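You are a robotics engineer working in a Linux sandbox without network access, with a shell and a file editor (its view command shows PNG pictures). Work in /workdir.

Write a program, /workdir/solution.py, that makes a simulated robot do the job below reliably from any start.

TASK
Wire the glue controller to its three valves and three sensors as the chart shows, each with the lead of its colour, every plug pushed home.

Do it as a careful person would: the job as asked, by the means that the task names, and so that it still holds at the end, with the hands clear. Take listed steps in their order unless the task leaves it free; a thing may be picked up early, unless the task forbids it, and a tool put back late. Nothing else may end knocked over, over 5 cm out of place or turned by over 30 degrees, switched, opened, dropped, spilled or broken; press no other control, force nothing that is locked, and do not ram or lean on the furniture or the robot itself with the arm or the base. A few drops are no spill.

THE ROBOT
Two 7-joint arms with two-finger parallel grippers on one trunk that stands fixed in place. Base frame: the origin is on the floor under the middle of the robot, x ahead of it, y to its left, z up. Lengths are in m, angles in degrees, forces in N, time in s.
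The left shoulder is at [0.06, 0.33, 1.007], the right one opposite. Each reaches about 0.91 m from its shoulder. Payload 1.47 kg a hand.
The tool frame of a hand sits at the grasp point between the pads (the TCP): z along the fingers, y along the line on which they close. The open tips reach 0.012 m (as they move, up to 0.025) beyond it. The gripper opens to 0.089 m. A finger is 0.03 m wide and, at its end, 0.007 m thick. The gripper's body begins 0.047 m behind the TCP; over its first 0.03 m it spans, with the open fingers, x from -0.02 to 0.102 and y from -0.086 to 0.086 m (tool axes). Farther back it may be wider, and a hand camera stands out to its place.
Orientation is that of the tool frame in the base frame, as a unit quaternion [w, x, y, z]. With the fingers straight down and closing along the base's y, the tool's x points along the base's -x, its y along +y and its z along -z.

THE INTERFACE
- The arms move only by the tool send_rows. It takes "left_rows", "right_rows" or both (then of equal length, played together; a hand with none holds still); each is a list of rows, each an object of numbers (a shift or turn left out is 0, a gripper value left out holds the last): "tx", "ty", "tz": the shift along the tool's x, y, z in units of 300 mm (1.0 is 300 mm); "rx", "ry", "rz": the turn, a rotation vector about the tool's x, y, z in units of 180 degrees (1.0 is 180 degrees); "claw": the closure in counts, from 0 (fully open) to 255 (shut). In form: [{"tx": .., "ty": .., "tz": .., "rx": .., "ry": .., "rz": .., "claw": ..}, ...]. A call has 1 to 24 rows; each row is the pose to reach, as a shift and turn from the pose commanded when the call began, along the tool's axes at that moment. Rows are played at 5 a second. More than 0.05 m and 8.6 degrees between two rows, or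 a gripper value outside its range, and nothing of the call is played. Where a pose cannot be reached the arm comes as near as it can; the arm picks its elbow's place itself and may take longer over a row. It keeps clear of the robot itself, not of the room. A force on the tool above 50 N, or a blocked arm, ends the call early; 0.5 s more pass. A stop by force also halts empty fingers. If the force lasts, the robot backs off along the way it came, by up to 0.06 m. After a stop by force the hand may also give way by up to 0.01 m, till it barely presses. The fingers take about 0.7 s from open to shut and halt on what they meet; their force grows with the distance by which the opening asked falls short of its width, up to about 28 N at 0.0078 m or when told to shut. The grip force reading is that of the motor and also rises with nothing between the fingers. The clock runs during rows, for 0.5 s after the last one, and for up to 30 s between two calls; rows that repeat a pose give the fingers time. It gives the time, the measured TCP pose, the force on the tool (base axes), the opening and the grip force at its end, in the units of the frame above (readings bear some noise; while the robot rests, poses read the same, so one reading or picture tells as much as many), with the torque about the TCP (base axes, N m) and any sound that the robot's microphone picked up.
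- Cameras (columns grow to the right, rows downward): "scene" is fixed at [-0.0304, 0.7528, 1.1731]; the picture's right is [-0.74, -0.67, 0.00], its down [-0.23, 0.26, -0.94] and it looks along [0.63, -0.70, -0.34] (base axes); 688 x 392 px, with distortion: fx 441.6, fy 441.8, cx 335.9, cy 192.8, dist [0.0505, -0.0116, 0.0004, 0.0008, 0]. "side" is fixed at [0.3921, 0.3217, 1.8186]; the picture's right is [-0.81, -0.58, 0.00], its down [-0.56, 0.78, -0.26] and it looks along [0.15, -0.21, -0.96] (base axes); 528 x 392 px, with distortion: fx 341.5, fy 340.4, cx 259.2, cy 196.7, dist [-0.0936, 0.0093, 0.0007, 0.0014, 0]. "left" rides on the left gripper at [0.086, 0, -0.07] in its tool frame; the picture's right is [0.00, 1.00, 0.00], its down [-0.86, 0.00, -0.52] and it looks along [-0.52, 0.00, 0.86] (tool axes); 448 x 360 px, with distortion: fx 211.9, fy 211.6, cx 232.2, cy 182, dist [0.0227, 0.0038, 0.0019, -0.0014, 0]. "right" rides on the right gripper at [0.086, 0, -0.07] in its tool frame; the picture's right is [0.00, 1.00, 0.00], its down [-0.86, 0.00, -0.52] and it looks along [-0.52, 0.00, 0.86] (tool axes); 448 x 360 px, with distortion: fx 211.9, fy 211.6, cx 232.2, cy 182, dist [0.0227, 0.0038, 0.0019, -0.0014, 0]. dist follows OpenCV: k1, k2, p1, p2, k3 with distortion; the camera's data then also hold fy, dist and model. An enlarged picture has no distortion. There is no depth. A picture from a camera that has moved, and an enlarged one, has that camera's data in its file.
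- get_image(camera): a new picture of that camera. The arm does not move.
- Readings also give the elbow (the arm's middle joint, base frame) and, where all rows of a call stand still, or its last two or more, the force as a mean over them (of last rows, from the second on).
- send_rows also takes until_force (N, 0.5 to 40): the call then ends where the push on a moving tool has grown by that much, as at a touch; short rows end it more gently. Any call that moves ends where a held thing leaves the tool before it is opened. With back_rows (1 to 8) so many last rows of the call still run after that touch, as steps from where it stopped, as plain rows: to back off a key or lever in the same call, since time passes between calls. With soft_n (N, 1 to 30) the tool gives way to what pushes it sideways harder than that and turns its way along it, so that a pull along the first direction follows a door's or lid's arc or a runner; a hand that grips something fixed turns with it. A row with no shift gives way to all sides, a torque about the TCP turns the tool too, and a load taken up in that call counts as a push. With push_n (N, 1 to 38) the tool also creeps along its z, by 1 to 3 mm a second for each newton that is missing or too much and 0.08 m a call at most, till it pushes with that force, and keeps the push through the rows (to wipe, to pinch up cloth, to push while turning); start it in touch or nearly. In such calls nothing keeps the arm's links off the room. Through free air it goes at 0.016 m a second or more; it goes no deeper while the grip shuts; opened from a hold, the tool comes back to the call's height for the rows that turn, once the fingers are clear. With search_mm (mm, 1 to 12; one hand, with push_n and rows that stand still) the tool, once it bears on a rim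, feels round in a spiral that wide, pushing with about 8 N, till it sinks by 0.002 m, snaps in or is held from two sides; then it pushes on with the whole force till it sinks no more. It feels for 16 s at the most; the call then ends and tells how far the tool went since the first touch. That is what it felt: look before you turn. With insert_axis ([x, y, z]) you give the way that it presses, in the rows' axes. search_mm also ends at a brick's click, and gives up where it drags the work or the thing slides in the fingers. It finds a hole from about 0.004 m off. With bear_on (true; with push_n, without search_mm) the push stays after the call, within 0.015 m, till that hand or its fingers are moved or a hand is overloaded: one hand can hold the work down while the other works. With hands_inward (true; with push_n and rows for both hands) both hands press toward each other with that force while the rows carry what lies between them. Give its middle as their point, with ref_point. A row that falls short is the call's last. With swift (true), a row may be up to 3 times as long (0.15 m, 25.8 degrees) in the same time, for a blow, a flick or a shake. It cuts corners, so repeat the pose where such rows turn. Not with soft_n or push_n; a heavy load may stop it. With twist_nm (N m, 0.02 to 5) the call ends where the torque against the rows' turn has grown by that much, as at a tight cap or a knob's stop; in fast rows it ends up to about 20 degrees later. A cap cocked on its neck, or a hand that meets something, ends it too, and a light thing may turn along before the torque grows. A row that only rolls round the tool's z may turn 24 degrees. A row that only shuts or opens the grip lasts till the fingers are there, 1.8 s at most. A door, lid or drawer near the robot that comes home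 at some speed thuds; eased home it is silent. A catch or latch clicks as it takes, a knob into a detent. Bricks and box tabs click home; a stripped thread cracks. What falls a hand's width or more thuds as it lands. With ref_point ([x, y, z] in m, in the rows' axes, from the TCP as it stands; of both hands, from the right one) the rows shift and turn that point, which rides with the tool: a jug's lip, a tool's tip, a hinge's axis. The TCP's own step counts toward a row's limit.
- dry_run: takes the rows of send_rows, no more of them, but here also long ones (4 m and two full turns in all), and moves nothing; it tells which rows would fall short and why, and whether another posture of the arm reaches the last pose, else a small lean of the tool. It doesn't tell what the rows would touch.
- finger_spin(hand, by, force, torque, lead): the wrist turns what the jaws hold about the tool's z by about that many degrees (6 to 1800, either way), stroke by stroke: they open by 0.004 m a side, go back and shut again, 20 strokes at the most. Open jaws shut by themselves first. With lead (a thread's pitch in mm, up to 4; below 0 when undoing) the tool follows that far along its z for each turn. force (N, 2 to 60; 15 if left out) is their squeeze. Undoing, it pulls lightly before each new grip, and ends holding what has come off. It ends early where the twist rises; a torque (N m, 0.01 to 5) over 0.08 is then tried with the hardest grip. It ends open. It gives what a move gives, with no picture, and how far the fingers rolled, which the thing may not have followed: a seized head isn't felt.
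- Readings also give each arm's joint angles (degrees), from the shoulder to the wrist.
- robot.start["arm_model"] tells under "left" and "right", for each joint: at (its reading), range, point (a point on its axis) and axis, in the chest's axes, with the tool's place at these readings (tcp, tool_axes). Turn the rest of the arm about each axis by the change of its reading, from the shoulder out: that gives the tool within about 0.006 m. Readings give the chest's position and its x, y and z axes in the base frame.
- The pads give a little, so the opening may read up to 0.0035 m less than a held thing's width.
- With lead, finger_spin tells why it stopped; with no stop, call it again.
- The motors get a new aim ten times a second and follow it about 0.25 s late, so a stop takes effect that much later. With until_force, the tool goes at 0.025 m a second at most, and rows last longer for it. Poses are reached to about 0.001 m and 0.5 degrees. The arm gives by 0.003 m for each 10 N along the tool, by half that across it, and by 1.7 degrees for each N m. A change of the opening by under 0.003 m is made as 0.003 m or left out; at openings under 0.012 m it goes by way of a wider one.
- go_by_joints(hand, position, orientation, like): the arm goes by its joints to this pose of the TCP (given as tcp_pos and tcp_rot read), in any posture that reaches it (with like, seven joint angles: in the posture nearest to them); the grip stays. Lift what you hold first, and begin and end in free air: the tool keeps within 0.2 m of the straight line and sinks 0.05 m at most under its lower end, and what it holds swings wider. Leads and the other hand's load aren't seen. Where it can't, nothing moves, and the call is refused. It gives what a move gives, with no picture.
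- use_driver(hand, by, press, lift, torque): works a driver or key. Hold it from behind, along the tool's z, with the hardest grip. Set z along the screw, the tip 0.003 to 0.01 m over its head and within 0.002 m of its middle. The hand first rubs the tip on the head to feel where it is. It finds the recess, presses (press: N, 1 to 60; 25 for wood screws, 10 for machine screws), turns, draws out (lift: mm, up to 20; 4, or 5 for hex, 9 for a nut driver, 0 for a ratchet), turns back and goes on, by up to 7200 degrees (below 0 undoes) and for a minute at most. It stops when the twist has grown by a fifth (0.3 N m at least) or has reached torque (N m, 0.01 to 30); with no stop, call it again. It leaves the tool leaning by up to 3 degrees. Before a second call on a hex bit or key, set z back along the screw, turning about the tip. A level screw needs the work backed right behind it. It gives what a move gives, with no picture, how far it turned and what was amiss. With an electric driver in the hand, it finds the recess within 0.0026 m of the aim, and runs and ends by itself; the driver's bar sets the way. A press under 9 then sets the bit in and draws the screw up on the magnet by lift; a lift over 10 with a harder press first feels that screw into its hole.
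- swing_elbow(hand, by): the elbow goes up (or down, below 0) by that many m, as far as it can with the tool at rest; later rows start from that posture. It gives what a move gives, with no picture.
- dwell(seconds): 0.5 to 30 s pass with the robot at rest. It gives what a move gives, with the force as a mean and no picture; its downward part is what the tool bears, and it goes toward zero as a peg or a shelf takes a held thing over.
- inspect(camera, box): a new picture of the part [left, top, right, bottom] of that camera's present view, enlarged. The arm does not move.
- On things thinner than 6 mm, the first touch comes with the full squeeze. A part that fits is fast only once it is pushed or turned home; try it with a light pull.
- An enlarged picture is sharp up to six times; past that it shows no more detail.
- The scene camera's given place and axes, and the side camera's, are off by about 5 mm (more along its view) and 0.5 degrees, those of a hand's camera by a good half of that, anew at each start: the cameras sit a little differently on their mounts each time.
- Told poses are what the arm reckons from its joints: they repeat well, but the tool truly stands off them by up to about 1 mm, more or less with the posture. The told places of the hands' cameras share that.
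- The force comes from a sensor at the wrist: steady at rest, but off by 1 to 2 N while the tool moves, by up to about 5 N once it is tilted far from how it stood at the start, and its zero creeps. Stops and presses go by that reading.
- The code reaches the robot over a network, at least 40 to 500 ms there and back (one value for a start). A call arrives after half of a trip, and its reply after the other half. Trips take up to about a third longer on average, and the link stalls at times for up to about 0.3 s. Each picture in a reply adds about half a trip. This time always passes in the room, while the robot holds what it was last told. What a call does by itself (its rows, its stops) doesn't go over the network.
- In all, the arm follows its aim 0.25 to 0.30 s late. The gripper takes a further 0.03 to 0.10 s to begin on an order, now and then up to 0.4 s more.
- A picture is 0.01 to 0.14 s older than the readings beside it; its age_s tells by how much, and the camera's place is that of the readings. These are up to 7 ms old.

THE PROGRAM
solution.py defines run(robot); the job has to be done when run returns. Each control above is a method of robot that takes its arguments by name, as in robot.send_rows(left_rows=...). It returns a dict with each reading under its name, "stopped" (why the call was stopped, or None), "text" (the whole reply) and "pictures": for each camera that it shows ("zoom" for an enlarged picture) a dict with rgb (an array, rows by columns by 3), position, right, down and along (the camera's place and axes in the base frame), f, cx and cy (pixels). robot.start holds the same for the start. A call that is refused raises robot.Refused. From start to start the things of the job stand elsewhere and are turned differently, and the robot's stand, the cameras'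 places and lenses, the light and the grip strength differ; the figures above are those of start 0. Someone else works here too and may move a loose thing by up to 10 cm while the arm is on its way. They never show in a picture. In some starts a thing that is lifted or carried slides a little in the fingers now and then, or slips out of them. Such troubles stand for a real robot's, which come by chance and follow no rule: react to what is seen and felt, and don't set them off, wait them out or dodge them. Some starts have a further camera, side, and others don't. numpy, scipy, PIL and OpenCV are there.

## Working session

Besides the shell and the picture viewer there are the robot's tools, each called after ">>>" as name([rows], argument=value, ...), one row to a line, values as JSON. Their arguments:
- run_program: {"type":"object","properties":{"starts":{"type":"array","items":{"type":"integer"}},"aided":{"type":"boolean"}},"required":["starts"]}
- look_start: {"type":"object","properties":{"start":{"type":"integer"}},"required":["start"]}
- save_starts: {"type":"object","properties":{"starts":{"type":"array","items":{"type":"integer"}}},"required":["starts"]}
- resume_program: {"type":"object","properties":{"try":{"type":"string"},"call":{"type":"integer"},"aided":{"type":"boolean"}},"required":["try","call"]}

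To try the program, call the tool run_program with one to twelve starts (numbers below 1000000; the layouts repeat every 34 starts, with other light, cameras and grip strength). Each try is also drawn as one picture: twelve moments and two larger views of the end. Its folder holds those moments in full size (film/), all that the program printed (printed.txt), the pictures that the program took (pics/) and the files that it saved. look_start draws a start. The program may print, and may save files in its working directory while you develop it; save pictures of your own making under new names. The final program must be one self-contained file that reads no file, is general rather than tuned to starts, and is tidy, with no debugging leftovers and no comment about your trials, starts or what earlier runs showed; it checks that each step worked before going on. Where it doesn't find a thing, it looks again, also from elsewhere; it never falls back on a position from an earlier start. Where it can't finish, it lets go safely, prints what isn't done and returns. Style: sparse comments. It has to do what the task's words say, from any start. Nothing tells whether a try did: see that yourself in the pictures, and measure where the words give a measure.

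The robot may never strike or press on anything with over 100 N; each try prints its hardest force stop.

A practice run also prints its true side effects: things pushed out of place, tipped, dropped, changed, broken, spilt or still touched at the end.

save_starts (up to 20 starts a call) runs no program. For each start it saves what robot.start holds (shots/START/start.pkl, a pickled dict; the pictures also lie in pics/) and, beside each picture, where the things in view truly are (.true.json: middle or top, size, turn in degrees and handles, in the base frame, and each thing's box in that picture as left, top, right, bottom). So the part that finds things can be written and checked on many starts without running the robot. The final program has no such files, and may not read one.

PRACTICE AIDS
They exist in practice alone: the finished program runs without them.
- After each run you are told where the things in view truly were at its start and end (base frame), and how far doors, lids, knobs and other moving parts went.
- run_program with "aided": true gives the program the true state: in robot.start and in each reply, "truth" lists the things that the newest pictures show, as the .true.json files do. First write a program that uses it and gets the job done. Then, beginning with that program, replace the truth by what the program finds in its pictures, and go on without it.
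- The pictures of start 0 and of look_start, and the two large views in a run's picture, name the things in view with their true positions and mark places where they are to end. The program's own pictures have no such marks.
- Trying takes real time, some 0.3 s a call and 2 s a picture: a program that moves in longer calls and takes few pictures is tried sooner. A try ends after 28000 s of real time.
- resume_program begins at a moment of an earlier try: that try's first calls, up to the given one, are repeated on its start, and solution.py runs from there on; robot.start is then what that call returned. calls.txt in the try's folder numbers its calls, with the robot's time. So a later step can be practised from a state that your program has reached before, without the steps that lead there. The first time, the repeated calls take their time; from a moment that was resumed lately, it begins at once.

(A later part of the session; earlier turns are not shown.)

View /workdir/pics/n0.png

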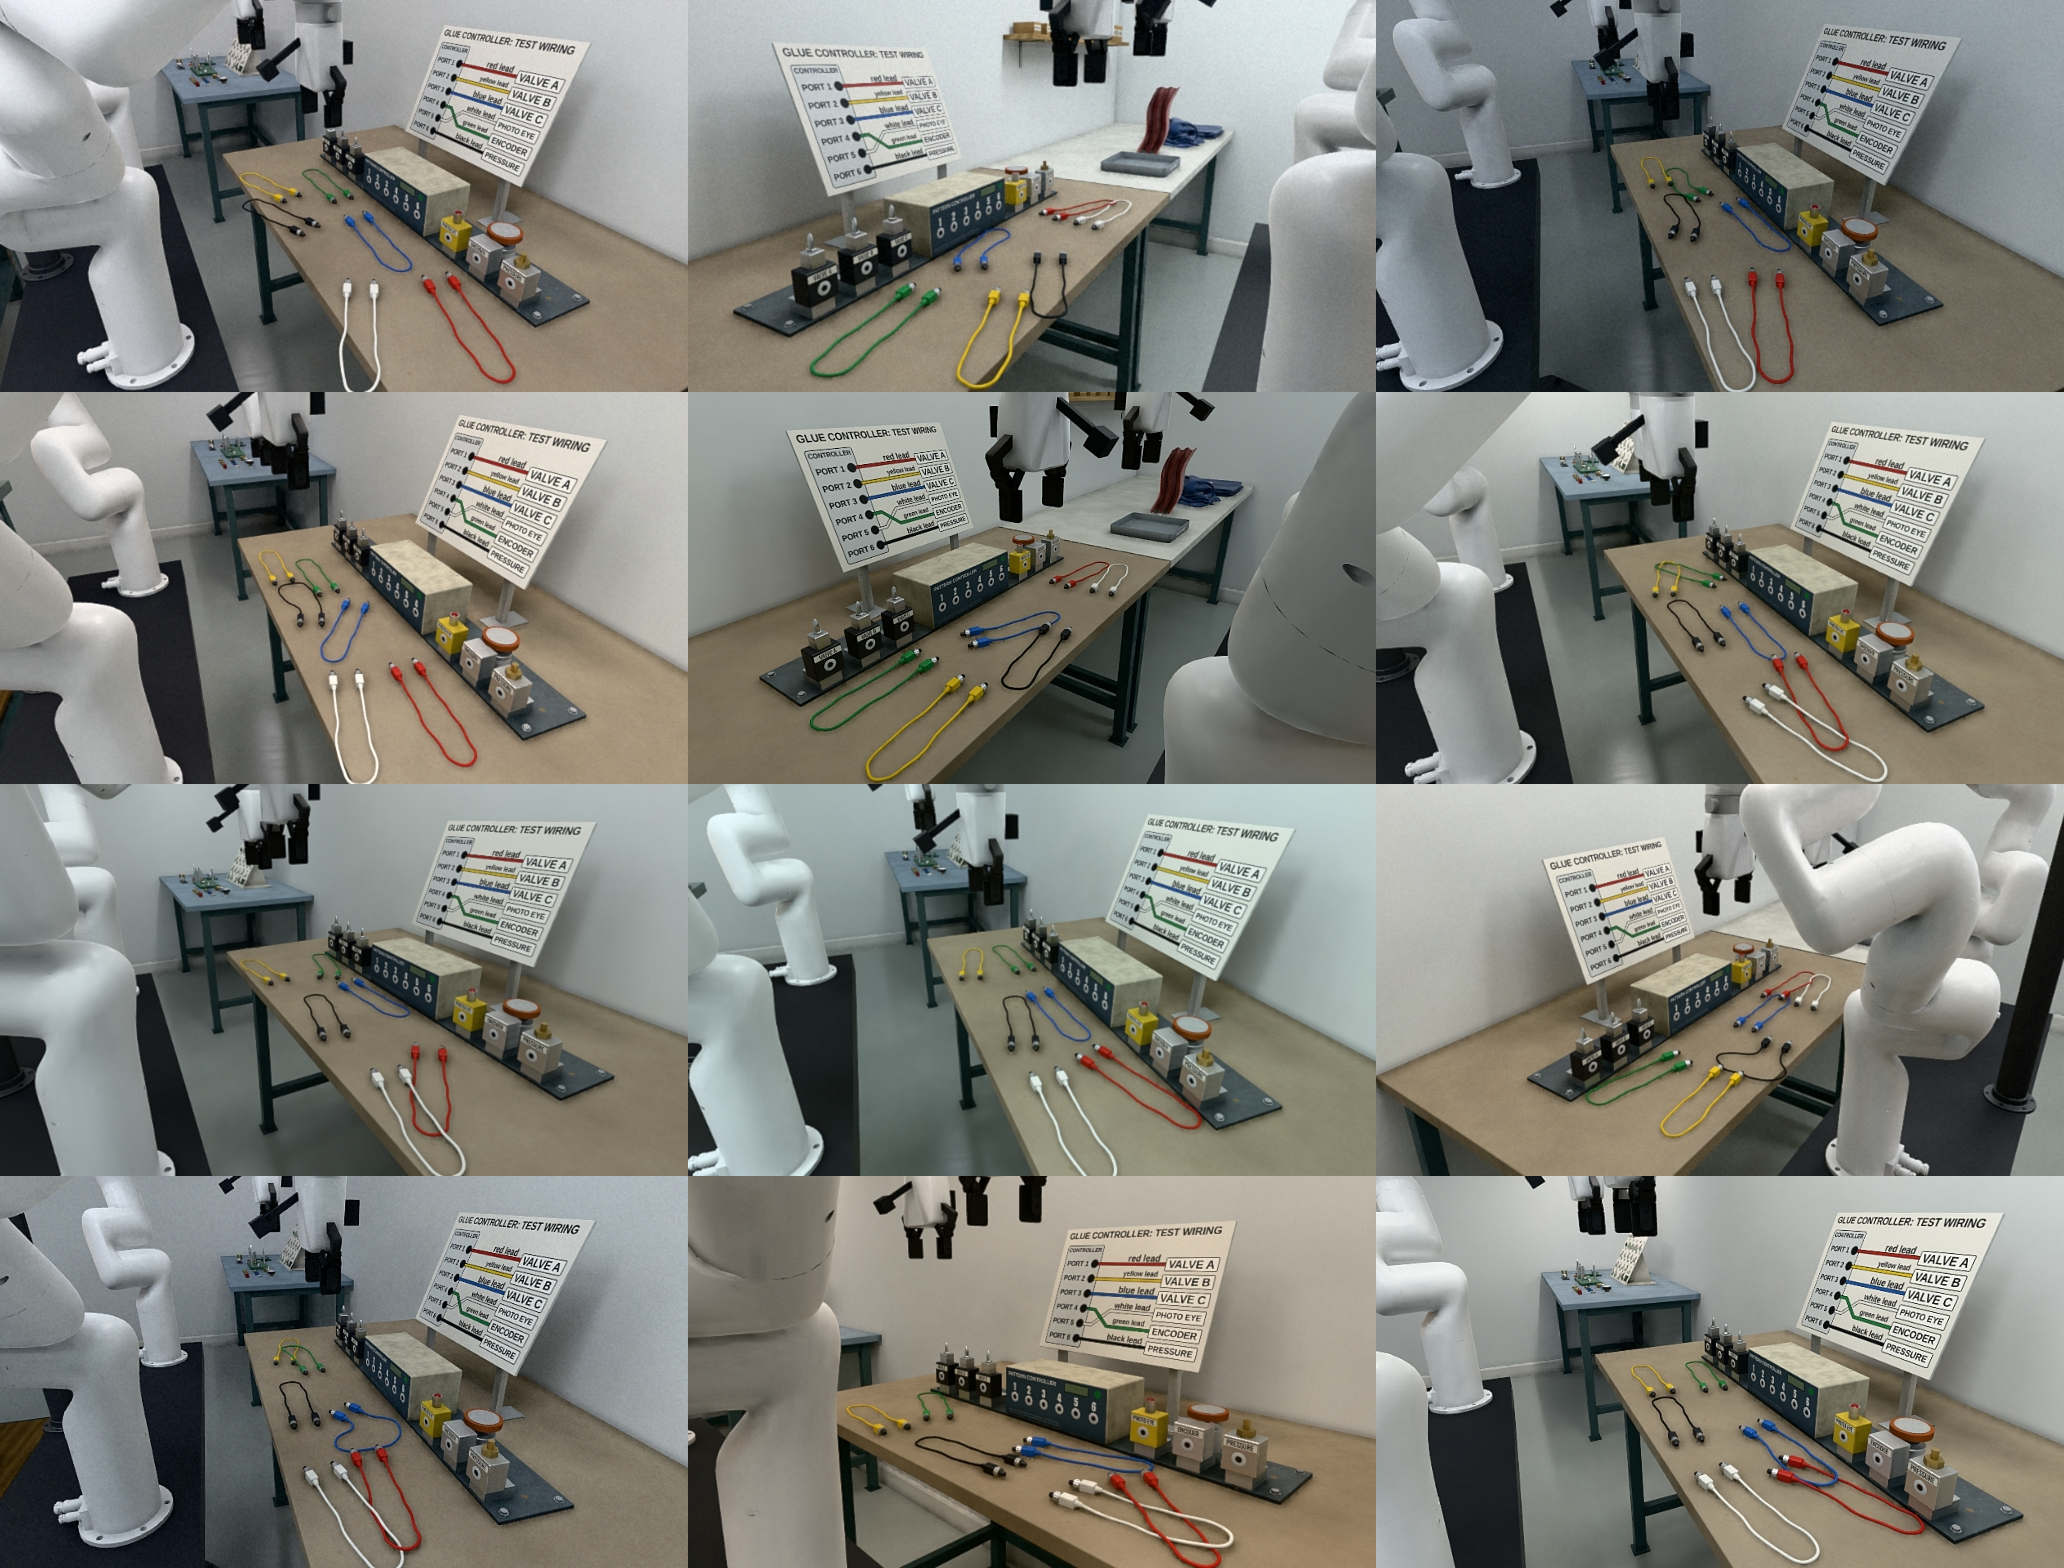

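View /workdir/pics/n1.png

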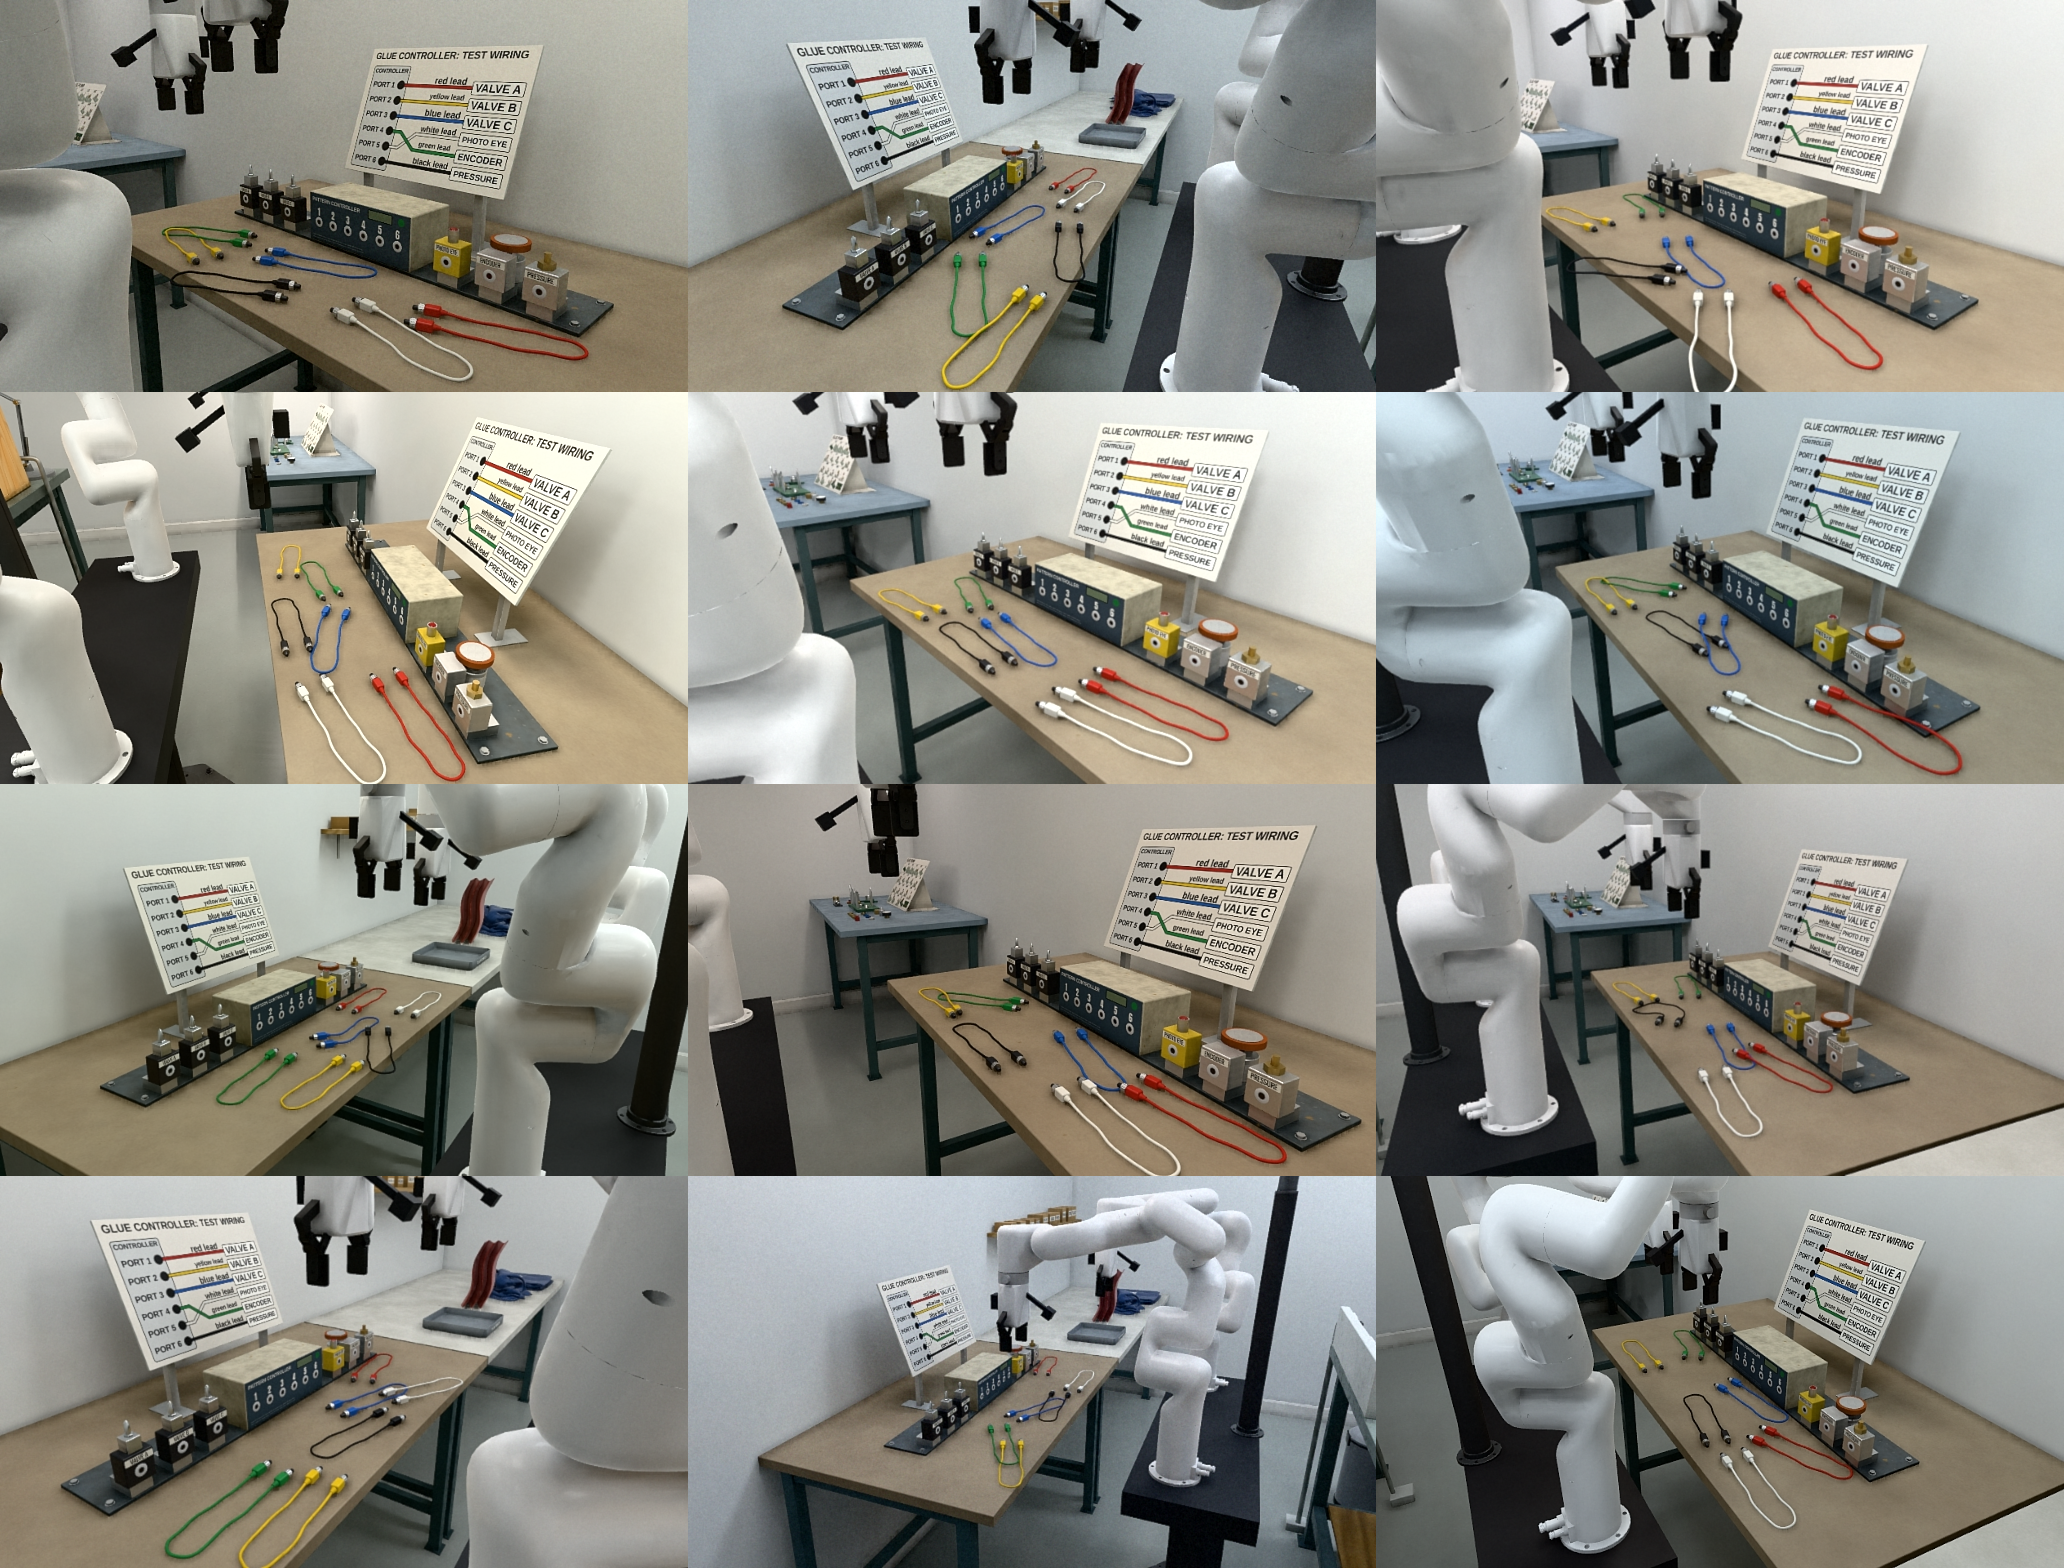

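```bash
cd /workdir; cat > tools_truth.py <<'E'
import json,glob,pickle,numpy as np
def truth(s):
    T={}
    for f in glob.glob(f'/workdir/shots/{s}/pics/*.true.json'):
        for t in json.load(open(f))['things']:
            T[(t['name'],tuple(t['centre']))]=t
    return list(T.values())
if __name__=='__main__':
    names=set()
    for s in range(36):
        T=truth(s); names|={t['name'] for t in T}
        d=pickle.load(open(f'/workdir/shots/{s}/start.pkl','rb'))
        print(s,list(d['pictures']),d['chest position'],d['left_tcp_pos'],d['right_tcp_pos'],d['arm_model']['left']['point'][0],d['arm_model']['right']['point'][0], d['pictures']['left']['f'], d['pictures']['left']['rgb'].shape)
        print('    ',' '.join(f"{t['name'][:3]}({t['centre'][0]:.2f},{t['centre'][1]:.2f},{t['centre'][2]:.3f},{t['yaw']:.0f})" for t in sorted(T,key=lambda t:t['name']) if 'plug' in t['name']))
    print(names)
E
python3 tools_truth.py
```

```text
0 ['scene', 'right', 'left', 'side'] [0.0, -0.0002, 1.0069] [0.3842, 0.2579, 1.0735] [0.3759, -0.1108, 1.1154] [0.06, 0.33, 0.0] [0.06, -0.33, 0.0] 211.9 (360, 448, 3)
     blu(0.53,0.19,0.748,-85) blu(0.58,0.17,0.748,-114) gre(0.55,0.27,0.748,-109) gre(0.59,0.29,0.748,-138) red(0.60,-0.23,0.748,-74) red(0.65,-0.21,0.748,-70) whi(0.44,-0.11,0.748,-84) whi(0.49,-0.11,0.748,-89) yel(0.47,0.35,0.748,-73) yel(0.52,0.37,0.748,-70)
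1 ['scene', 'right', 'left', 'side'] [0.0001, -0.0002, 1.0068] [0.4139, 0.2078, 1.0478] [0.3643, -0.1435, 1.0978] [0.06, 0.33, 0.0] [0.06, -0.33, 0.0] 211.9 (360, 448, 3)
     blu(0.50,0.01,0.748,-76) blu(0.55,0.02,0.748,-73) gre(0.49,0.23,0.748,-116) gre(0.54,0.21,0.748,-126) red(0.46,-0.24,0.748,-64) red(0.50,-0.22,0.748,-61) whi(0.36,-0.28,0.748,-89) whi(0.41,-0.28,0.748,-93) yel(0.35,0.21,0.748,-96) yel(0.40,0.21,0.748,-94)
2 ['scene', 'right', 'left', 'side'] [0.0001, -0.0001, 1.0071] [0.3478, 0.1796, 1.1339] [0.444, -0.1306, 1.0545] [0.06, 0.33, 0.0] [0.06, -0.33, 0.0] 211.9 (360, 448, 3)
     blu(0.49,0.08,0.748,-97) blu(0.54,0.07,0.748,-94) gre(0.51,0.15,0.748,-51) gre(0.55,0.18,0.748,-64) red(0.52,-0.19,0.748,-84) red(0.57,-0.18,0.748,-80) whi(0.39,-0.15,0.748,-102) whi(0.44,-0.16,0.748,-103) yel(0.41,0.27,0.748,-92) yel(0.46,0.27,0.748,-92)
3 ['scene', 'right', 'left', 'side'] [-0.0002, 0.0001, 1.007] [0.4333, 0.1613, 1.0388] [0.352, -0.1715, 1.1175] [0.06, 0.33, 0.0] [0.06, -0.33, 0.0] 211.9 (360, 448, 3)
     blu(0.46,-0.09,0.748,-106) blu(0.51,-0.10,0.748,-104) gre(0.47,0.14,0.748,-123) gre(0.51,0.10,0.748,-131) red(0.50,-0.31,0.748,-149) red(0.54,-0.34,0.748,-165) whi(0.34,-0.33,0.748,-6) whi(0.39,-0.32,0.748,-4) yel(0.34,0.18,0.748,-101) yel(0.39,0.20,0.748,-133)
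4 ['scene', 'right', 'left', 'side'] [-0.0001, -0.0001, 1.007] [0.4181, 0.1976, 1.0516] [0.3832, -0.0816, 1.1154] [0.06, 0.33, 0.0] [0.06, -0.33, 0.0] 211.9 (360, 448, 3)
     blu(0.55,0.04,0.748,-90) blu(0.60,0.04,0.748,-87) gre(0.51,0.23,0.748,-40) gre(0.56,0.24,0.748,-40) red(0.52,-0.21,0.748,-72) red(0.57,-0.20,0.748,-68) whi(0.41,-0.17,0.748,-65) whi(0.46,-0.15,0.748,-69) yel(0.40,0.22,0.748,88) yel(0.45,0.20,0.748,-110)
5 ['scene', 'right', 'left', 'side'] [-0.0001, -0.0, 1.007] [0.3751, 0.2711, 1.1069] [0.3712, -0.1241, 1.0809] [0.06, 0.33, 0.0] [0.06, -0.33, 0.0] 211.9 (360, 448, 3)
     blu(0.49,0.10,0.748,-97) blu(0.54,0.10,0.748,-94) gre(0.47,0.29,0.748,-105) gre(0.51,0.28,0.748,-109) red(0.49,-0.22,0.748,-64) red(0.54,-0.20,0.748,-56) whi(0.33,-0.18,0.748,-76) whi(0.38,-0.17,0.748,-81) yel(0.36,0.23,0.748,-104) yel(0.41,0.22,0.748,-102)
6 ['scene', 'right', 'left', 'side'] [-0.0, -0.0, 1.0069] [0.4147, 0.2054, 1.0716] [0.4335, -0.1623, 1.0609] [0.06, 0.33, 0.0] [0.06, -0.33, 0.0] 211.9 (360, 448, 3)
     blu(0.59,-0.00,0.748,-60) blu(0.63,0.03,0.748,-49) gre(0.55,0.17,0.748,-54) gre(0.59,0.19,0.748,-67) red(0.59,-0.23,0.748,-101) red(0.64,-0.23,0.748,-95) whi(0.45,-0.31,0.748,-3) whi(0.47,-0.30,0.748,-24) yel(0.43,0.20,0.748,-157) yel(0.46,0.22,0.748,-146)
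7 ['scene', 'right', 'left', 'side'] [-0.0001, -0.0, 1.007] [0.3593, 0.1548, 1.1267] [0.4205, -0.2597, 1.0873] [0.06, 0.33, 0.0] [0.06, -0.33, 0.0] 211.9 (360, 448, 3)
     blu(0.58,0.02,0.748,-103) blu(0.63,0.01,0.748,-100) gre(0.61,0.17,0.748,-91) gre(0.66,0.16,0.748,-95) red(0.57,-0.28,0.748,-81) red(0.62,-0.28,0.748,-77) whi(0.43,-0.33,0.748,-89) whi(0.48,-0.33,0.748,-94) yel(0.46,0.16,0.748,-117) yel(0.50,0.14,0.748,-115)
8 ['scene', 'right', 'left', 'side'] [0.0001, 0.0, 1.007] [0.3992, 0.2336, 1.0932] [0.457, -0.0738, 1.1382] [0.06, 0.33, 0.0] [0.06, -0.33, 0.0] 211.9 (360, 448, 3)
     blu(0.56,0.15,0.748,-94) blu(0.61,0.14,0.748,-91) gre(0.59,0.29,0.748,-109) gre(0.64,0.28,0.748,-109) red(0.56,-0.20,0.748,-92) red(0.61,-0.20,0.748,-89) whi(0.44,-0.19,0.748,-81) whi(0.49,-0.19,0.748,-85) yel(0.46,0.36,0.748,-122) yel(0.51,0.34,0.748,-120)
9 ['scene', 'right', 'left', 'side'] [0.0, 0.0001, 1.007] [0.3618, 0.1489, 1.1003] [0.3707, -0.1262, 1.1158] [0.06, 0.33, 0.0] [0.06, -0.33, 0.0] 211.9 (360, 448, 3)
     blu(0.55,0.04,0.748,-101) blu(0.60,0.03,0.748,-116) gre(0.55,0.26,0.748,-122) gre(0.59,0.28,0.748,-172) red(0.54,-0.16,0.748,123) red(0.59,-0.14,0.748,-62) whi(0.40,-0.24,0.748,-47) whi(0.44,-0.21,0.748,-51) yel(0.42,0.29,0.748,-102) yel(0.46,0.30,0.748,-94)
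10 ['scene', 'right', 'left', 'side'] [-0.0002, -0.0, 1.0071] [0.4173, 0.2011, 1.0478] [0.4454, -0.1256, 1.0603] [0.06, 0.33, 0.0] [0.06, -0.33, 0.0] 211.9 (360, 448, 3)
     blu(0.49,0.05,0.748,-102) blu(0.54,0.04,0.748,-103) gre(0.44,0.20,0.748,-56) gre(0.48,0.22,0.748,-60) red(0.45,-0.20,0.748,-87) red(0.49,-0.20,0.748,-80) whi(0.34,-0.17,0.748,-70) whi(0.39,-0.16,0.748,-78) yel(0.35,0.27,0.748,-138) yel(0.40,0.30,0.748,-72)
11 ['scene', 'right', 'left', 'side'] [-0.0001, -0.0, 1.0071] [0.3788, 0.0992, 1.1141] [0.403, -0.2273, 1.0918] [0.06, 0.33, 0.0] [0.06, -0.33, 0.0] 211.9 (360, 448, 3)
     blu(0.54,-0.10,0.748,-113) blu(0.59,-0.13,0.748,-110) gre(0.47,0.04,0.748,-90) gre(0.52,0.04,0.748,-95) red(0.54,-0.31,0.748,-67) red(0.58,-0.29,0.748,-61) whi(0.39,-0.24,0.748,-102) whi(0.44,-0.25,0.748,-102) yel(0.41,0.13,0.748,-102) yel(0.46,0.13,0.748,-103)
12 ['scene', 'right', 'left', 'side'] [0.0001, 0.0001, 1.007] [0.3812, 0.0893, 1.1395] [0.4067, -0.2205, 1.0522] [0.06, 0.33, 0.0] [0.06, -0.33, 0.0] 211.9 (360, 448, 3)
     blu(0.52,-0.12,0.748,-93) blu(0.57,-0.13,0.748,-90) gre(0.53,-0.00,0.748,-85) gre(0.58,-0.00,0.748,-89) red(0.54,-0.40,0.748,-103) red(0.59,-0.41,0.748,-99) whi(0.40,-0.34,0.748,-80) whi(0.44,-0.36,0.748,-50) yel(0.41,0.06,0.748,-78) yel(0.46,0.07,0.748,-76)
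13 ['scene', 'right', 'left', 'side'] [0.0, 0.0, 1.0071] [0.3643, 0.144, 1.0996] [0.3585, -0.157, 1.1376] [0.06, 0.33, 0.0] [0.06, -0.33, 0.0] 211.9 (360, 448, 3)
     blu(0.58,0.07,0.748,-59) blu(0.62,0.10,0.748,-48) gre(0.58,0.22,0.748,-77) gre(0.63,0.23,0.748,-81) red(0.57,-0.25,0.748,-132) red(0.62,-0.27,0.748,-156) whi(0.47,-0.24,0.748,-17) whi(0.52,-0.25,0.748,-118) yel(0.45,0.15,0.748,-81) yel(0.49,0.17,0.748,-82)
14 ['scene', 'right', 'left', 'side'] [-0.0001, 0.0002, 1.007] [0.3808, 0.0923, 1.1081] [0.4286, -0.1747, 1.0454] [0.06, 0.33, 0.0] [0.06, -0.33, 0.0] 211.9 (360, 448, 3)
     blu(0.60,-0.07,0.748,-80) blu(0.66,-0.06,0.748,-78) gre(0.54,0.01,0.748,-43) gre(0.59,0.04,0.748,-71) red(0.55,-0.34,0.748,-115) red(0.59,-0.36,0.748,-117) whi(0.43,-0.32,0.748,-102) whi(0.47,-0.33,0.748,-97) yel(0.46,0.14,0.748,-99) yel(0.51,0.13,0.748,-102)
15 ['scene', 'right', 'left', 'side'] [0.0001, 0.0, 1.007] [0.399, 0.2346, 1.0777] [0.3568, -0.1624, 1.1313] [0.06, 0.33, 0.0] [0.06, -0.33, 0.0] 211.9 (360, 448, 3)
     blu(0.53,0.02,0.748,-128) blu(0.57,-0.01,0.748,-126) gre(0.49,0.11,0.748,-78) gre(0.54,0.11,0.748,-90) red(0.52,-0.25,0.748,-94) red(0.57,-0.25,0.748,-90) whi(0.40,-0.22,0.748,-102) whi(0.45,-0.24,0.748,-106) yel(0.39,0.21,0.748,-96) yel(0.44,0.21,0.748,89)
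16 ['scene', 'right', 'left', 'side'] [0.0, 0.0001, 1.0069] [0.3658, 0.1404, 1.0826] [0.3455, -0.1839, 1.106] [0.06, 0.33, 0.0] [0.06, -0.33, 0.0] 211.9 (360, 448, 3)
     blu(0.56,0.04,0.748,-121) blu(0.61,0.01,0.748,-118) gre(0.60,0.15,0.748,-85) gre(0.65,0.15,0.748,-89) red(0.56,-0.33,0.748,-94) red(0.61,-0.34,0.748,-91) whi(0.45,-0.35,0.748,-74) whi(0.50,-0.34,0.748,-79) yel(0.46,0.16,0.748,-90) yel(0.51,0.17,0.748,-88)
17 ['scene', 'right', 'left', 'side'] [0.0001, -0.0001, 1.007] [0.4579, 0.0681, 1.0413] [0.3745, -0.2722, 1.0763] [0.06, 0.33, 0.0] [0.06, -0.33, 0.0] 211.9 (360, 448, 3)
     blu(0.57,-0.09,0.748,-92) blu(0.62,-0.09,0.748,-92) gre(0.60,0.07,0.748,29) gre(0.65,0.10,0.748,-52) red(0.57,-0.32,0.748,74) red(0.61,-0.33,0.748,-10) whi(0.47,-0.40,0.748,-75) whi(0.52,-0.38,0.748,-35) yel(0.45,0.08,0.748,-68) yel(0.50,0.07,0.748,-112)
18 ['scene', 'right', 'left', 'side'] [0.0002, 0.0, 1.0069] [0.4196, 0.1959, 1.0642] [0.3763, -0.108, 1.107] [0.06, 0.33, 0.0] [0.06, -0.33, 0.0] 211.9 (360, 448, 3)
     blu(0.60,0.10,0.748,-83) blu(0.65,0.11,0.748,-80) gre(0.58,0.21,0.748,-118) gre(0.62,0.18,0.748,-127) red(0.57,-0.24,0.748,-121) red(0.61,-0.28,0.748,-123) whi(0.46,-0.28,0.748,-44) whi(0.50,-0.30,0.748,-105) yel(0.43,0.23,0.748,-88) yel(0.48,0.23,0.748,-86)
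19 ['scene', 'right', 'left', 'side'] [0.0, -0.0001, 1.007] [0.3774, 0.1032, 1.1433] [0.4249, -0.1838, 1.0653] [0.06, 0.33, 0.0] [0.06, -0.33, 0.0] 211.9 (360, 448, 3)
     blu(0.58,-0.01,0.748,-87) blu(0.63,-0.01,0.748,-84) gre(0.59,0.15,0.748,-83) gre(0.65,0.15,0.748,-87) red(0.58,-0.29,0.748,-71) red(0.63,-0.28,0.748,-67) whi(0.47,-0.32,0.748,-88) whi(0.52,-0.32,0.748,-92) yel(0.44,0.17,0.748,-112) yel(0.49,0.15,0.748,-110)
20 ['scene', 'right', 'left', 'side'] [-0.0, 0.0002, 1.007] [0.3668, 0.2826, 1.1285] [0.3827, -0.0836, 1.0897] [0.06, 0.33, 0.0] [0.06, -0.33, 0.0] 211.9 (360, 448, 3)
     blu(0.44,0.04,0.748,-85) blu(0.49,0.04,0.748,-83) gre(0.48,0.28,0.748,-106) gre(0.53,0.27,0.748,-109) red(0.47,-0.15,0.751,-118) red(0.52,-0.14,0.748,-18) whi(0.37,-0.15,0.748,5) whi(0.42,-0.14,0.748,-22) yel(0.36,0.25,0.748,94) yel(0.41,0.26,0.748,-90)
21 ['scene', 'right', 'left', 'side'] [0.0001, -0.0001, 1.007] [0.3649, 0.1411, 1.1245] [0.3871, -0.2535, 1.0671] [0.06, 0.33, 0.0] [0.06, -0.33, 0.0] 211.9 (360, 448, 3)
     blu(0.45,-0.14,0.748,-83) blu(0.49,-0.12,0.748,-66) gre(0.43,0.12,0.748,-102) gre(0.48,0.12,0.748,-87) red(0.44,-0.30,0.748,-94) red(0.48,-0.30,0.748,113) whi(0.34,-0.33,0.748,-60) whi(0.40,-0.33,0.748,-78) yel(0.37,0.21,0.748,-110) yel(0.42,0.20,0.748,-126)
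22 ['scene', 'right', 'left', 'side'] [-0.0, -0.0001, 1.0072] [0.4999, 0.0766, 1.0895] [0.3561, -0.2955, 1.1335] [0.06, 0.33, 0.0] [0.06, -0.33, 0.0] 211.9 (360, 448, 3)
     blu(0.51,-0.18,0.748,-66) blu(0.56,-0.16,0.748,-64) gre(0.50,0.11,0.748,-122) gre(0.54,0.08,0.748,-125) red(0.52,-0.37,0.748,-159) red(0.57,-0.40,0.748,-180) whi(0.42,-0.35,0.748,-11) whi(0.47,-0.34,0.748,99) yel(0.38,0.10,0.748,-103) yel(0.43,0.09,0.748,-100)
23 ['scene', 'right', 'left', 'side'] [0.0001, -0.0001, 1.007] [0.3585, 0.1574, 1.1276] [0.3633, -0.146, 1.1411] [0.06, 0.33, 0.0] [0.06, -0.33, 0.0] 211.9 (360, 448, 3)
     blu(0.58,-0.09,0.748,-77) blu(0.63,-0.07,0.748,-77) gre(0.59,0.16,0.748,-93) gre(0.64,0.16,0.748,-98) red(0.56,-0.24,0.748,-54) red(0.60,-0.21,0.748,74) whi(0.44,-0.20,0.748,-75) whi(0.49,-0.19,0.748,-80) yel(0.47,0.19,0.748,-96) yel(0.52,0.19,0.748,-94)
24 ['scene', 'right', 'left', 'side'] [0.0002, 0.0, 1.0071] [0.4321, 0.1649, 1.0438] [0.3729, -0.1176, 1.1194] [0.06, 0.33, 0.0] [0.06, -0.33, 0.0] 211.9 (360, 448, 3)
     blu(0.54,0.07,0.748,-65) blu(0.58,0.09,0.748,-62) gre(0.56,0.19,0.748,-69) gre(0.60,0.22,0.748,-60) red(0.55,-0.29,0.748,-66) red(0.59,-0.27,0.748,-62) whi(0.48,-0.19,0.748,-85) whi(0.54,-0.19,0.748,-88) yel(0.44,0.18,0.748,-4) yel(0.49,0.17,0.748,-44)
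25 ['scene', 'right', 'left', 'side'] [0.0001, 0.0001, 1.007] [0.4063, 0.2217, 1.0925] [0.3805, -0.0932, 1.1059] [0.06, 0.33, 0.0] [0.06, -0.33, 0.0] 211.9 (360, 448, 3)
     blu(0.50,0.10,0.748,-102) blu(0.55,0.09,0.748,-99) gre(0.49,0.19,0.748,-50) gre(0.53,0.21,0.748,-50) red(0.45,-0.24,0.748,-96) red(0.50,-0.25,0.748,-92) whi(0.39,-0.14,0.748,-90) whi(0.44,-0.14,0.748,-95) yel(0.33,0.26,0.748,-120) yel(0.37,0.26,0.748,-96)
26 ['scene', 'right', 'left', 'side'] [-0.0001, -0.0, 1.0071] [0.3875, 0.0569, 1.0786] [0.3656, -0.2841, 1.1057] [0.06, 0.33, 0.0] [0.06, -0.33, 0.0] 211.9 (360, 448, 3)
     blu(0.45,-0.05,0.748,-126) blu(0.49,-0.07,0.748,-116) gre(0.50,0.15,0.748,-114) gre(0.54,0.12,0.748,-129) red(0.48,-0.34,0.748,-106) red(0.53,-0.36,0.748,-102) whi(0.36,-0.29,0.748,-91) whi(0.40,-0.32,0.748,-63) yel(0.35,0.13,0.748,-85) yel(0.40,0.14,0.748,-83)
27 ['scene', 'right', 'left', 'side'] [0.0, 0.0003, 1.0071] [0.3482, 0.179, 1.1205] [0.3558, -0.1633, 1.0971] [0.06, 0.33, 0.0] [0.06, -0.33, 0.0] 211.9 (360, 448, 3)
     blu(0.50,0.01,0.748,-124) blu(0.54,-0.02,0.748,-118) gre(0.49,0.08,0.748,-72) gre(0.54,0.09,0.748,-77) red(0.54,-0.27,0.748,-80) red(0.59,-0.26,0.748,-76) whi(0.40,-0.26,0.748,-69) whi(0.45,-0.24,0.748,-74) yel(0.40,0.23,0.748,-105) yel(0.45,0.22,0.748,-103)
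28 ['scene', 'right', 'left', 'side'] [-0.0001, -0.0, 1.007] [0.3501, 0.1753, 1.1183] [0.3647, -0.1427, 1.1353] [0.06, 0.33, 0.0] [0.06, -0.33, 0.0] 211.9 (360, 448, 3)
     blu(0.53,0.10,0.748,-96) blu(0.58,0.09,0.748,-93) gre(0.55,0.19,0.748,-107) gre(0.60,0.17,0.748,-111) red(0.54,-0.22,0.748,-77) red(0.59,-0.21,0.748,-73) whi(0.44,-0.22,0.748,-69) whi(0.49,-0.20,0.748,-74) yel(0.44,0.22,0.748,-90) yel(0.49,0.23,0.748,-87)
29 ['scene', 'right', 'left', 'side'] [-0.0001, 0.0001, 1.0069] [0.3515, 0.172, 1.1046] [0.3746, -0.1167, 1.0876] [0.06, 0.33, 0.0] [0.06, -0.33, 0.0] 211.9 (360, 448, 3)
     blu(0.49,0.04,0.748,-138) blu(0.53,0.01,0.748,-122) gre(0.49,0.21,0.748,-19) gre(0.53,0.24,0.748,-5) red(0.50,-0.33,0.748,-68) red(0.55,-0.31,0.748,-67) whi(0.35,-0.26,0.748,-58) whi(0.40,-0.24,0.748,-62) yel(0.34,0.20,0.748,-155) yel(0.39,0.20,0.748,-121)
30 ['scene', 'right', 'left', 'side'] [-0.0002, 0.0001, 1.007] [0.3538, 0.1682, 1.1442] [0.3736, -0.1177, 1.0889] [0.06, 0.33, 0.0] [0.06, -0.33, 0.0] 211.9 (360, 448, 3)
     blu(0.54,0.05,0.748,-151) blu(0.58,0.02,0.748,-118) gre(0.57,0.15,0.748,-78) gre(0.62,0.16,0.748,-82) red(0.60,-0.19,0.748,-86) red(0.65,-0.19,0.748,-82) whi(0.45,-0.25,0.748,-84) whi(0.50,-0.25,0.748,-89) yel(0.43,0.10,0.748,-98) yel(0.48,0.10,0.748,-97)
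31 ['scene', 'right', 'left', 'side'] [-0.0, -0.0, 1.0069] [0.3816, 0.0874, 1.0739] [0.3329, -0.2072, 1.1457] [0.06, 0.33, 0.0] [0.06, -0.33, 0.0] 211.9 (360, 448, 3)
     blu(0.65,-0.12,0.748,-105) blu(0.70,-0.13,0.748,-105) gre(0.65,0.08,0.748,-54) gre(0.68,0.11,0.748,-49) red(0.64,-0.35,0.748,101) red(0.69,-0.34,0.748,-76) whi(0.54,-0.30,0.748,-86) whi(0.59,-0.30,0.748,-92) yel(0.51,0.11,0.748,151) yel(0.53,0.12,0.748,-96)
32 ['scene', 'right', 'left', 'side'] [0.0001, 0.0, 1.0068] [0.4356, 0.1576, 1.0705] [0.4211, -0.1915, 1.0571] [0.06, 0.33, 0.0] [0.06, -0.33, 0.0] 211.9 (360, 448, 3)
     blu(0.51,-0.12,0.748,-100) blu(0.56,-0.13,0.748,-97) gre(0.54,0.14,0.748,-108) gre(0.58,0.12,0.748,-111) red(0.52,-0.28,0.748,-97) red(0.56,-0.27,0.748,-68) whi(0.40,-0.34,0.748,-92) whi(0.45,-0.34,0.748,-98) yel(0.41,0.14,0.748,99) yel(0.46,0.15,0.748,80)
33 ['scene', 'right', 'left', 'side'] [0.0, 0.0, 1.0069] [0.3732, 0.1164, 1.105] [0.3801, -0.2641, 1.108] [0.06, 0.33, 0.0] [0.06, -0.33, 0.0] 211.9 (360, 448, 3)
     blu(0.50,-0.13,0.748,-102) blu(0.55,-0.14,0.748,-102) gre(0.47,0.14,0.748,-84) gre(0.52,0.14,0.748,-88) red(0.55,-0.33,0.748,-67) red(0.60,-0.31,0.748,-59) whi(0.43,-0.25,0.748,-94) whi(0.48,-0.27,0.748,-103) yel(0.38,0.10,0.748,-91) yel(0.43,0.10,0.748,-89)
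34 ['scene', 'right', 'left', 'side'] [0.0001, -0.0001, 1.007] [0.4743, 0.3895, 1.0562] [0.3747, -0.1135, 1.1043] [0.06, 0.33, 0.0] [0.06, -0.33, 0.0] 211.9 (360, 448, 3)
     blu(0.53,0.19,0.748,-85) blu(0.58,0.17,0.748,-114) gre(0.55,0.27,0.748,-109) gre(0.59,0.29,0.748,-138) red(0.60,-0.23,0.748,-74) red(0.65,-0.21,0.748,-70) whi(0.44,-0.11,0.748,-84) whi(0.49,-0.11,0.748,-89) yel(0.47,0.35,0.748,-73) yel(0.52,0.37,0.748,-70)
35 ['scene', 'right', 'left', 'side'] [-0.0001, 0.0001, 1.007] [0.3762, 0.1101, 1.0734] [0.3675, -0.1346, 1.0799] [0.06, 0.33, 0.0] [0.06, -0.33, 0.0] 211.9 (360, 448, 3)
     blu(0.50,0.01,0.748,-76) blu(0.55,0.02,0.748,-73) gre(0.49,0.23,0.748,-116) gre(0.54,0.21,0.748,-126) red(0.46,-0.24,0.748,-64) red(0.50,-0.22,0.748,-61) whi(0.36,-0.28,0.748,-89) whi(0.41,-0.28,0.748,-93) yel(0.35,0.21,0.748,-96) yel(0.40,0.21,0.748,-94)
{'white plug', 'blue lead', 'red plug', 'white lead', 'green lead', 'black lead', 'blue plug', 'green plug', 'yellow plug', 'yellow lead', 'red lead'}
```

```bash
mkdir -p /workdir/dev; cd /workdir; cat > dev/base.py <<'E'
import time, pickle
import numpy as np
import cv2
from scipy.spatial.transform import Rotation as Rot

def quat_to_mat(q):
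    return Rot.from_quat([q[1], q[2], q[3], q[0]]).as_matrix()

def tool_down(yaw=0.0, pitch=0.0):
    base = np.array([[-1., 0, 0], [0, 1, 0], [0, 0, -1]])
    return Rot.from_euler('z', yaw, degrees=True).as_matrix() @ Rot.from_euler('y', -pitch, degrees=True).as_matrix() @ base

class Ex:
    def __init__(s, robot):
        s.r = robot; s.last = robot.start; s.n = 0
    def pose(s, h):
        return np.array(s.last[h + '_tcp_pos']), quat_to_mat(s.last[h + '_tcp_rot'])
    def move(s, h, p, R=None, claw=None, step=0.04, astep=8.0, **kw):
        while True:
            p0, R0 = s.pose(h)
            if R is None: R = R0
            d = R0.T @ (np.array(p) - p0); w = Rot.from_matrix(R0.T @ R).as_rotvec(degrees=True)
            n = int(max(1, np.ceil(np.linalg.norm(d) / step), np.ceil(np.linalg.norm(w) / astep)))
            rows = []
            for i in range(1, min(n, 24) + 1):
                f = i / n
                row = dict(zip(('tx', 'ty', 'tz', 'rx', 'ry', 'rz'), map(float, np.r_[d * f / .3, w * f / 180])))
                if claw is not None: row['claw'] = claw
                rows.append(row)
            t = time.time()
            s.last = s.r.send_rows(**{h + '_rows': rows}, **kw)
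            print('move', h, np.round(p, 4), '->', s.last[h + '_tcp_pos'], s.last[h + '_tcp_rot'], 'F', s.last[h + '_force'], 'w', s.last[h + '_grip_width'], s.last['stopped'], 'pics', list(s.last.get('pictures', {})), 'clk', s.last['clock'], 'rt %.1f' % (time.time() - t))
            if n <= 24 or s.last['stopped']: return s.last
    def keep(s, name, r):
        pickle.dump(r, open('%s.pkl' % name, 'wb'))
    def shot(s, cam, name, box=None):
        t = time.time()
        r = s.r.get_image(camera=cam) if box is None else s.r.inspect(camera=cam, box=box)
        print('shot', name, {k: (v['rgb'].shape, v['f']) for k, v in r['pictures'].items()}, 'rt %.1f' % (time.time() - t))
        r = dict(r); r['last'] = {k: v for k, v in s.last.items() if k != 'pictures'}
        s.keep(name, r)
        return r
E
cat dev/base.py > solution.py; cat >> solution.py <<'E'

def run(robot):
    e = Ex(robot)
    r = e.move('left', [0.52, 0.15, 0.95], tool_down(0, 0))
    print(r['text'])
    r = e.shot('left', 'a0')
    print(r['text'], r.keys())
    r = e.shot('left', 'a1', [112, 90, 336, 270])
    print(r['text'], {k: v for k, v in r['pictures']['zoom'].items() if k != 'rgb'})
    e.move('left', [0.55, 0.10, 0.86], tool_down(0, 20))
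    e.shot('left', 'a2')
    e.shot('left', 'a3', [150, 120, 300, 240])
    e.move('left', [0.53, 0.21, 0.80], tool_down(90, 0))
    e.shot('left', 'a4')
    e.shot('left', 'a5', [150, 120, 300, 240])
    e.shot('scene', 'a6', [120, 140, 420, 300])
    e.shot('scene', 'a7', [230, 250, 310, 320])
E
```

```text
(no output)
```

>>> run_program(starts=[0], aided=true)

```text
start 0: the program ran to its end; ended at 7 s after 11 calls; force stops 0; side effects: none; picture: runs/004_start0/film.png
truly, at the start (base frame, m): red lead middle [0.649, -0.342, 0.743]; red plug middle [0.602, -0.226, 0.748], turned -74.0 degrees; red plug middle [0.651, -0.214, 0.748], turned -70.0 degrees; yellow lead middle [0.448, 0.471, 0.743]; yellow plug middle [0.473, 0.347, 0.748], turned -73.0 degrees; yellow plug middle [0.519, 0.367, 0.748], turned -70.0 degrees; blue lead middle [0.506, 0.07, 0.744]; blue plug middle [0.531, 0.191, 0.748], turned -85.0 degrees; blue plug middle [0.581, 0.175, 0.748], turned -114.0 degrees; white lead middle [0.467, -0.234, 0.743]; white plug middle [0.441, -0.11, 0.748], turned -84.0 degrees; white plug middle [0.491, -0.11, 0.748], turned -89.0 degrees; green lead middle [0.506, 0.385, 0.744]; green plug middle [0.551, 0.266, 0.748], turned -109.0 degrees; green plug middle [0.593, 0.293, 0.748], turned -138.0 degrees; black lead middle [0.479, 0.084, 0.744]
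truly, at the end (base frame, m): red lead middle [0.649, -0.342, 0.743]; red plug middle [0.602, -0.226, 0.748], turned -74.0 degrees; red plug middle [0.651, -0.214, 0.748], turned -70.0 degrees; yellow lead middle [0.448, 0.471, 0.743]; yellow plug middle [0.473, 0.347, 0.748], turned -73.0 degrees; yellow plug middle [0.519, 0.367, 0.748], turned -70.0 degrees; blue lead middle [0.506, 0.07, 0.744]; blue plug middle [0.531, 0.191, 0.748], turned -85.0 degrees; blue plug middle [0.581, 0.175, 0.748], turned -114.0 degrees; white lead middle [0.467, -0.234, 0.743]; white plug middle [0.441, -0.11, 0.748], turned -84.0 degrees; white plug middle [0.491, -0.11, 0.748], turned -89.0 degrees; green lead middle [0.506, 0.385, 0.744]; green plug middle [0.551, 0.266, 0.748], turned -109.0 degrees; green plug middle [0.593, 0.293, 0.748], turned -138.0 degrees; black lead middle [0.479, 0.084, 0.744]
move left [0.52 0.15 0.95] -> [0.5201, 0.1506, 0.9499] [-0.003, 0.0, 1.0, 0.0] F [-0.1, 0.4, -0.2] w 0.0888 None pics [] clk 2.0 rt 2.2
clock: 2.0
left_tcp_pos: [0.5201, 0.1506, 0.9499]
left_tcp_rot: [-0.003, 0.0, 1.0, 0.0]
left_force: [-0.1, 0.4, -0.2]
left_torque: [-0.05, -0.02, -0.01]
left_grip_width: 0.0888
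left_gripper_force: 0.1
left_joint angles: [132.5, -18.7, -104.7, 112.3, -19.9, 64.5, -144.0]
left_elbow: [0.1701, 0.374, 1.2801]
right_tcp_pos: [0.3758, -0.1109, 1.1155]
right_tcp_rot: [0.0, 0.001, 1.0, 0.001]
right_force: [0.1, -0.1, -0.1]
right_torque: [0.01, 0.03, 0.0]
right_grip_width: 0.0888
right_gripper_force: 0.2
right_joint angles: [52.7, -18.2, -14.5, 110.4, -4.4, 87.2, -140.9]
right_elbow: [0.044, -0.372, 1.301]
left joints allow a turn about the tool's z of: [50.0, -330.0]
chest position: [0.0, -0.0002, 1.0069]
chest axes: [[1.0, -0.0001, 0.0], [0.0001, 1.0, 0.0], [0.0, 0.0, 1.0]]
shot a0 {'left': ((360, 448, 3), 211.9)} rt 0.7
taken dict_keys(['stopped', 'text', 'taken', 'truth', 'pictures', 'last'])
shot a1 {'zoom': ((358, 448, 3), 423.0)} rt 0.5
2.00 times; it has an f, cx and cy of its own {'position': array([0.4329, 0.1509, 1.0181]), 'right': array([ 0.0019,  1.    , -0.0013]), 'down': array([ 0.8585, -0.0009,  0.513 ]), 'along': array([ 0.513 , -0.0021, -0.8585]), 'f': 423.0, 'cx': 239.5, 'cy': 183.5, 'age_s': 0.024}
move left [0.55 0.1  0.86] -> [0.55, 0.0991, 0.861] [0.174, 0.0, 0.985, 0.002] F [0.2, -0.2, -0.6] w 0.0888 None pics [] clk 3.4 rt 1.3
shot a2 {'left': ((360, 448, 3), 211.9)} rt 0.6
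shot a3 {'zoom': ((358, 448, 3), 632.8)} rt 0.5
move left [0.53 0.21 0.8 ] -> [0.5306, 0.2097, 0.7983] [-0.002, -0.706, 0.708, -0.002] F [-0.3, 0.0, 0.1] w 0.0888 None pics [] clk 6.5 rt 2.1
shot a4 {'left': ((360, 448, 3), 211.9)} rt 1.0
shot a5 {'zoom': ((358, 448, 3), 632.8)} rt 0.5
shot a6 {'zoom': ((389, 688, 3), 1020.9)} rt 0.7
shot a7 {'zoom': ((389, 688, 3), 2464.3)} rt 0.6
```

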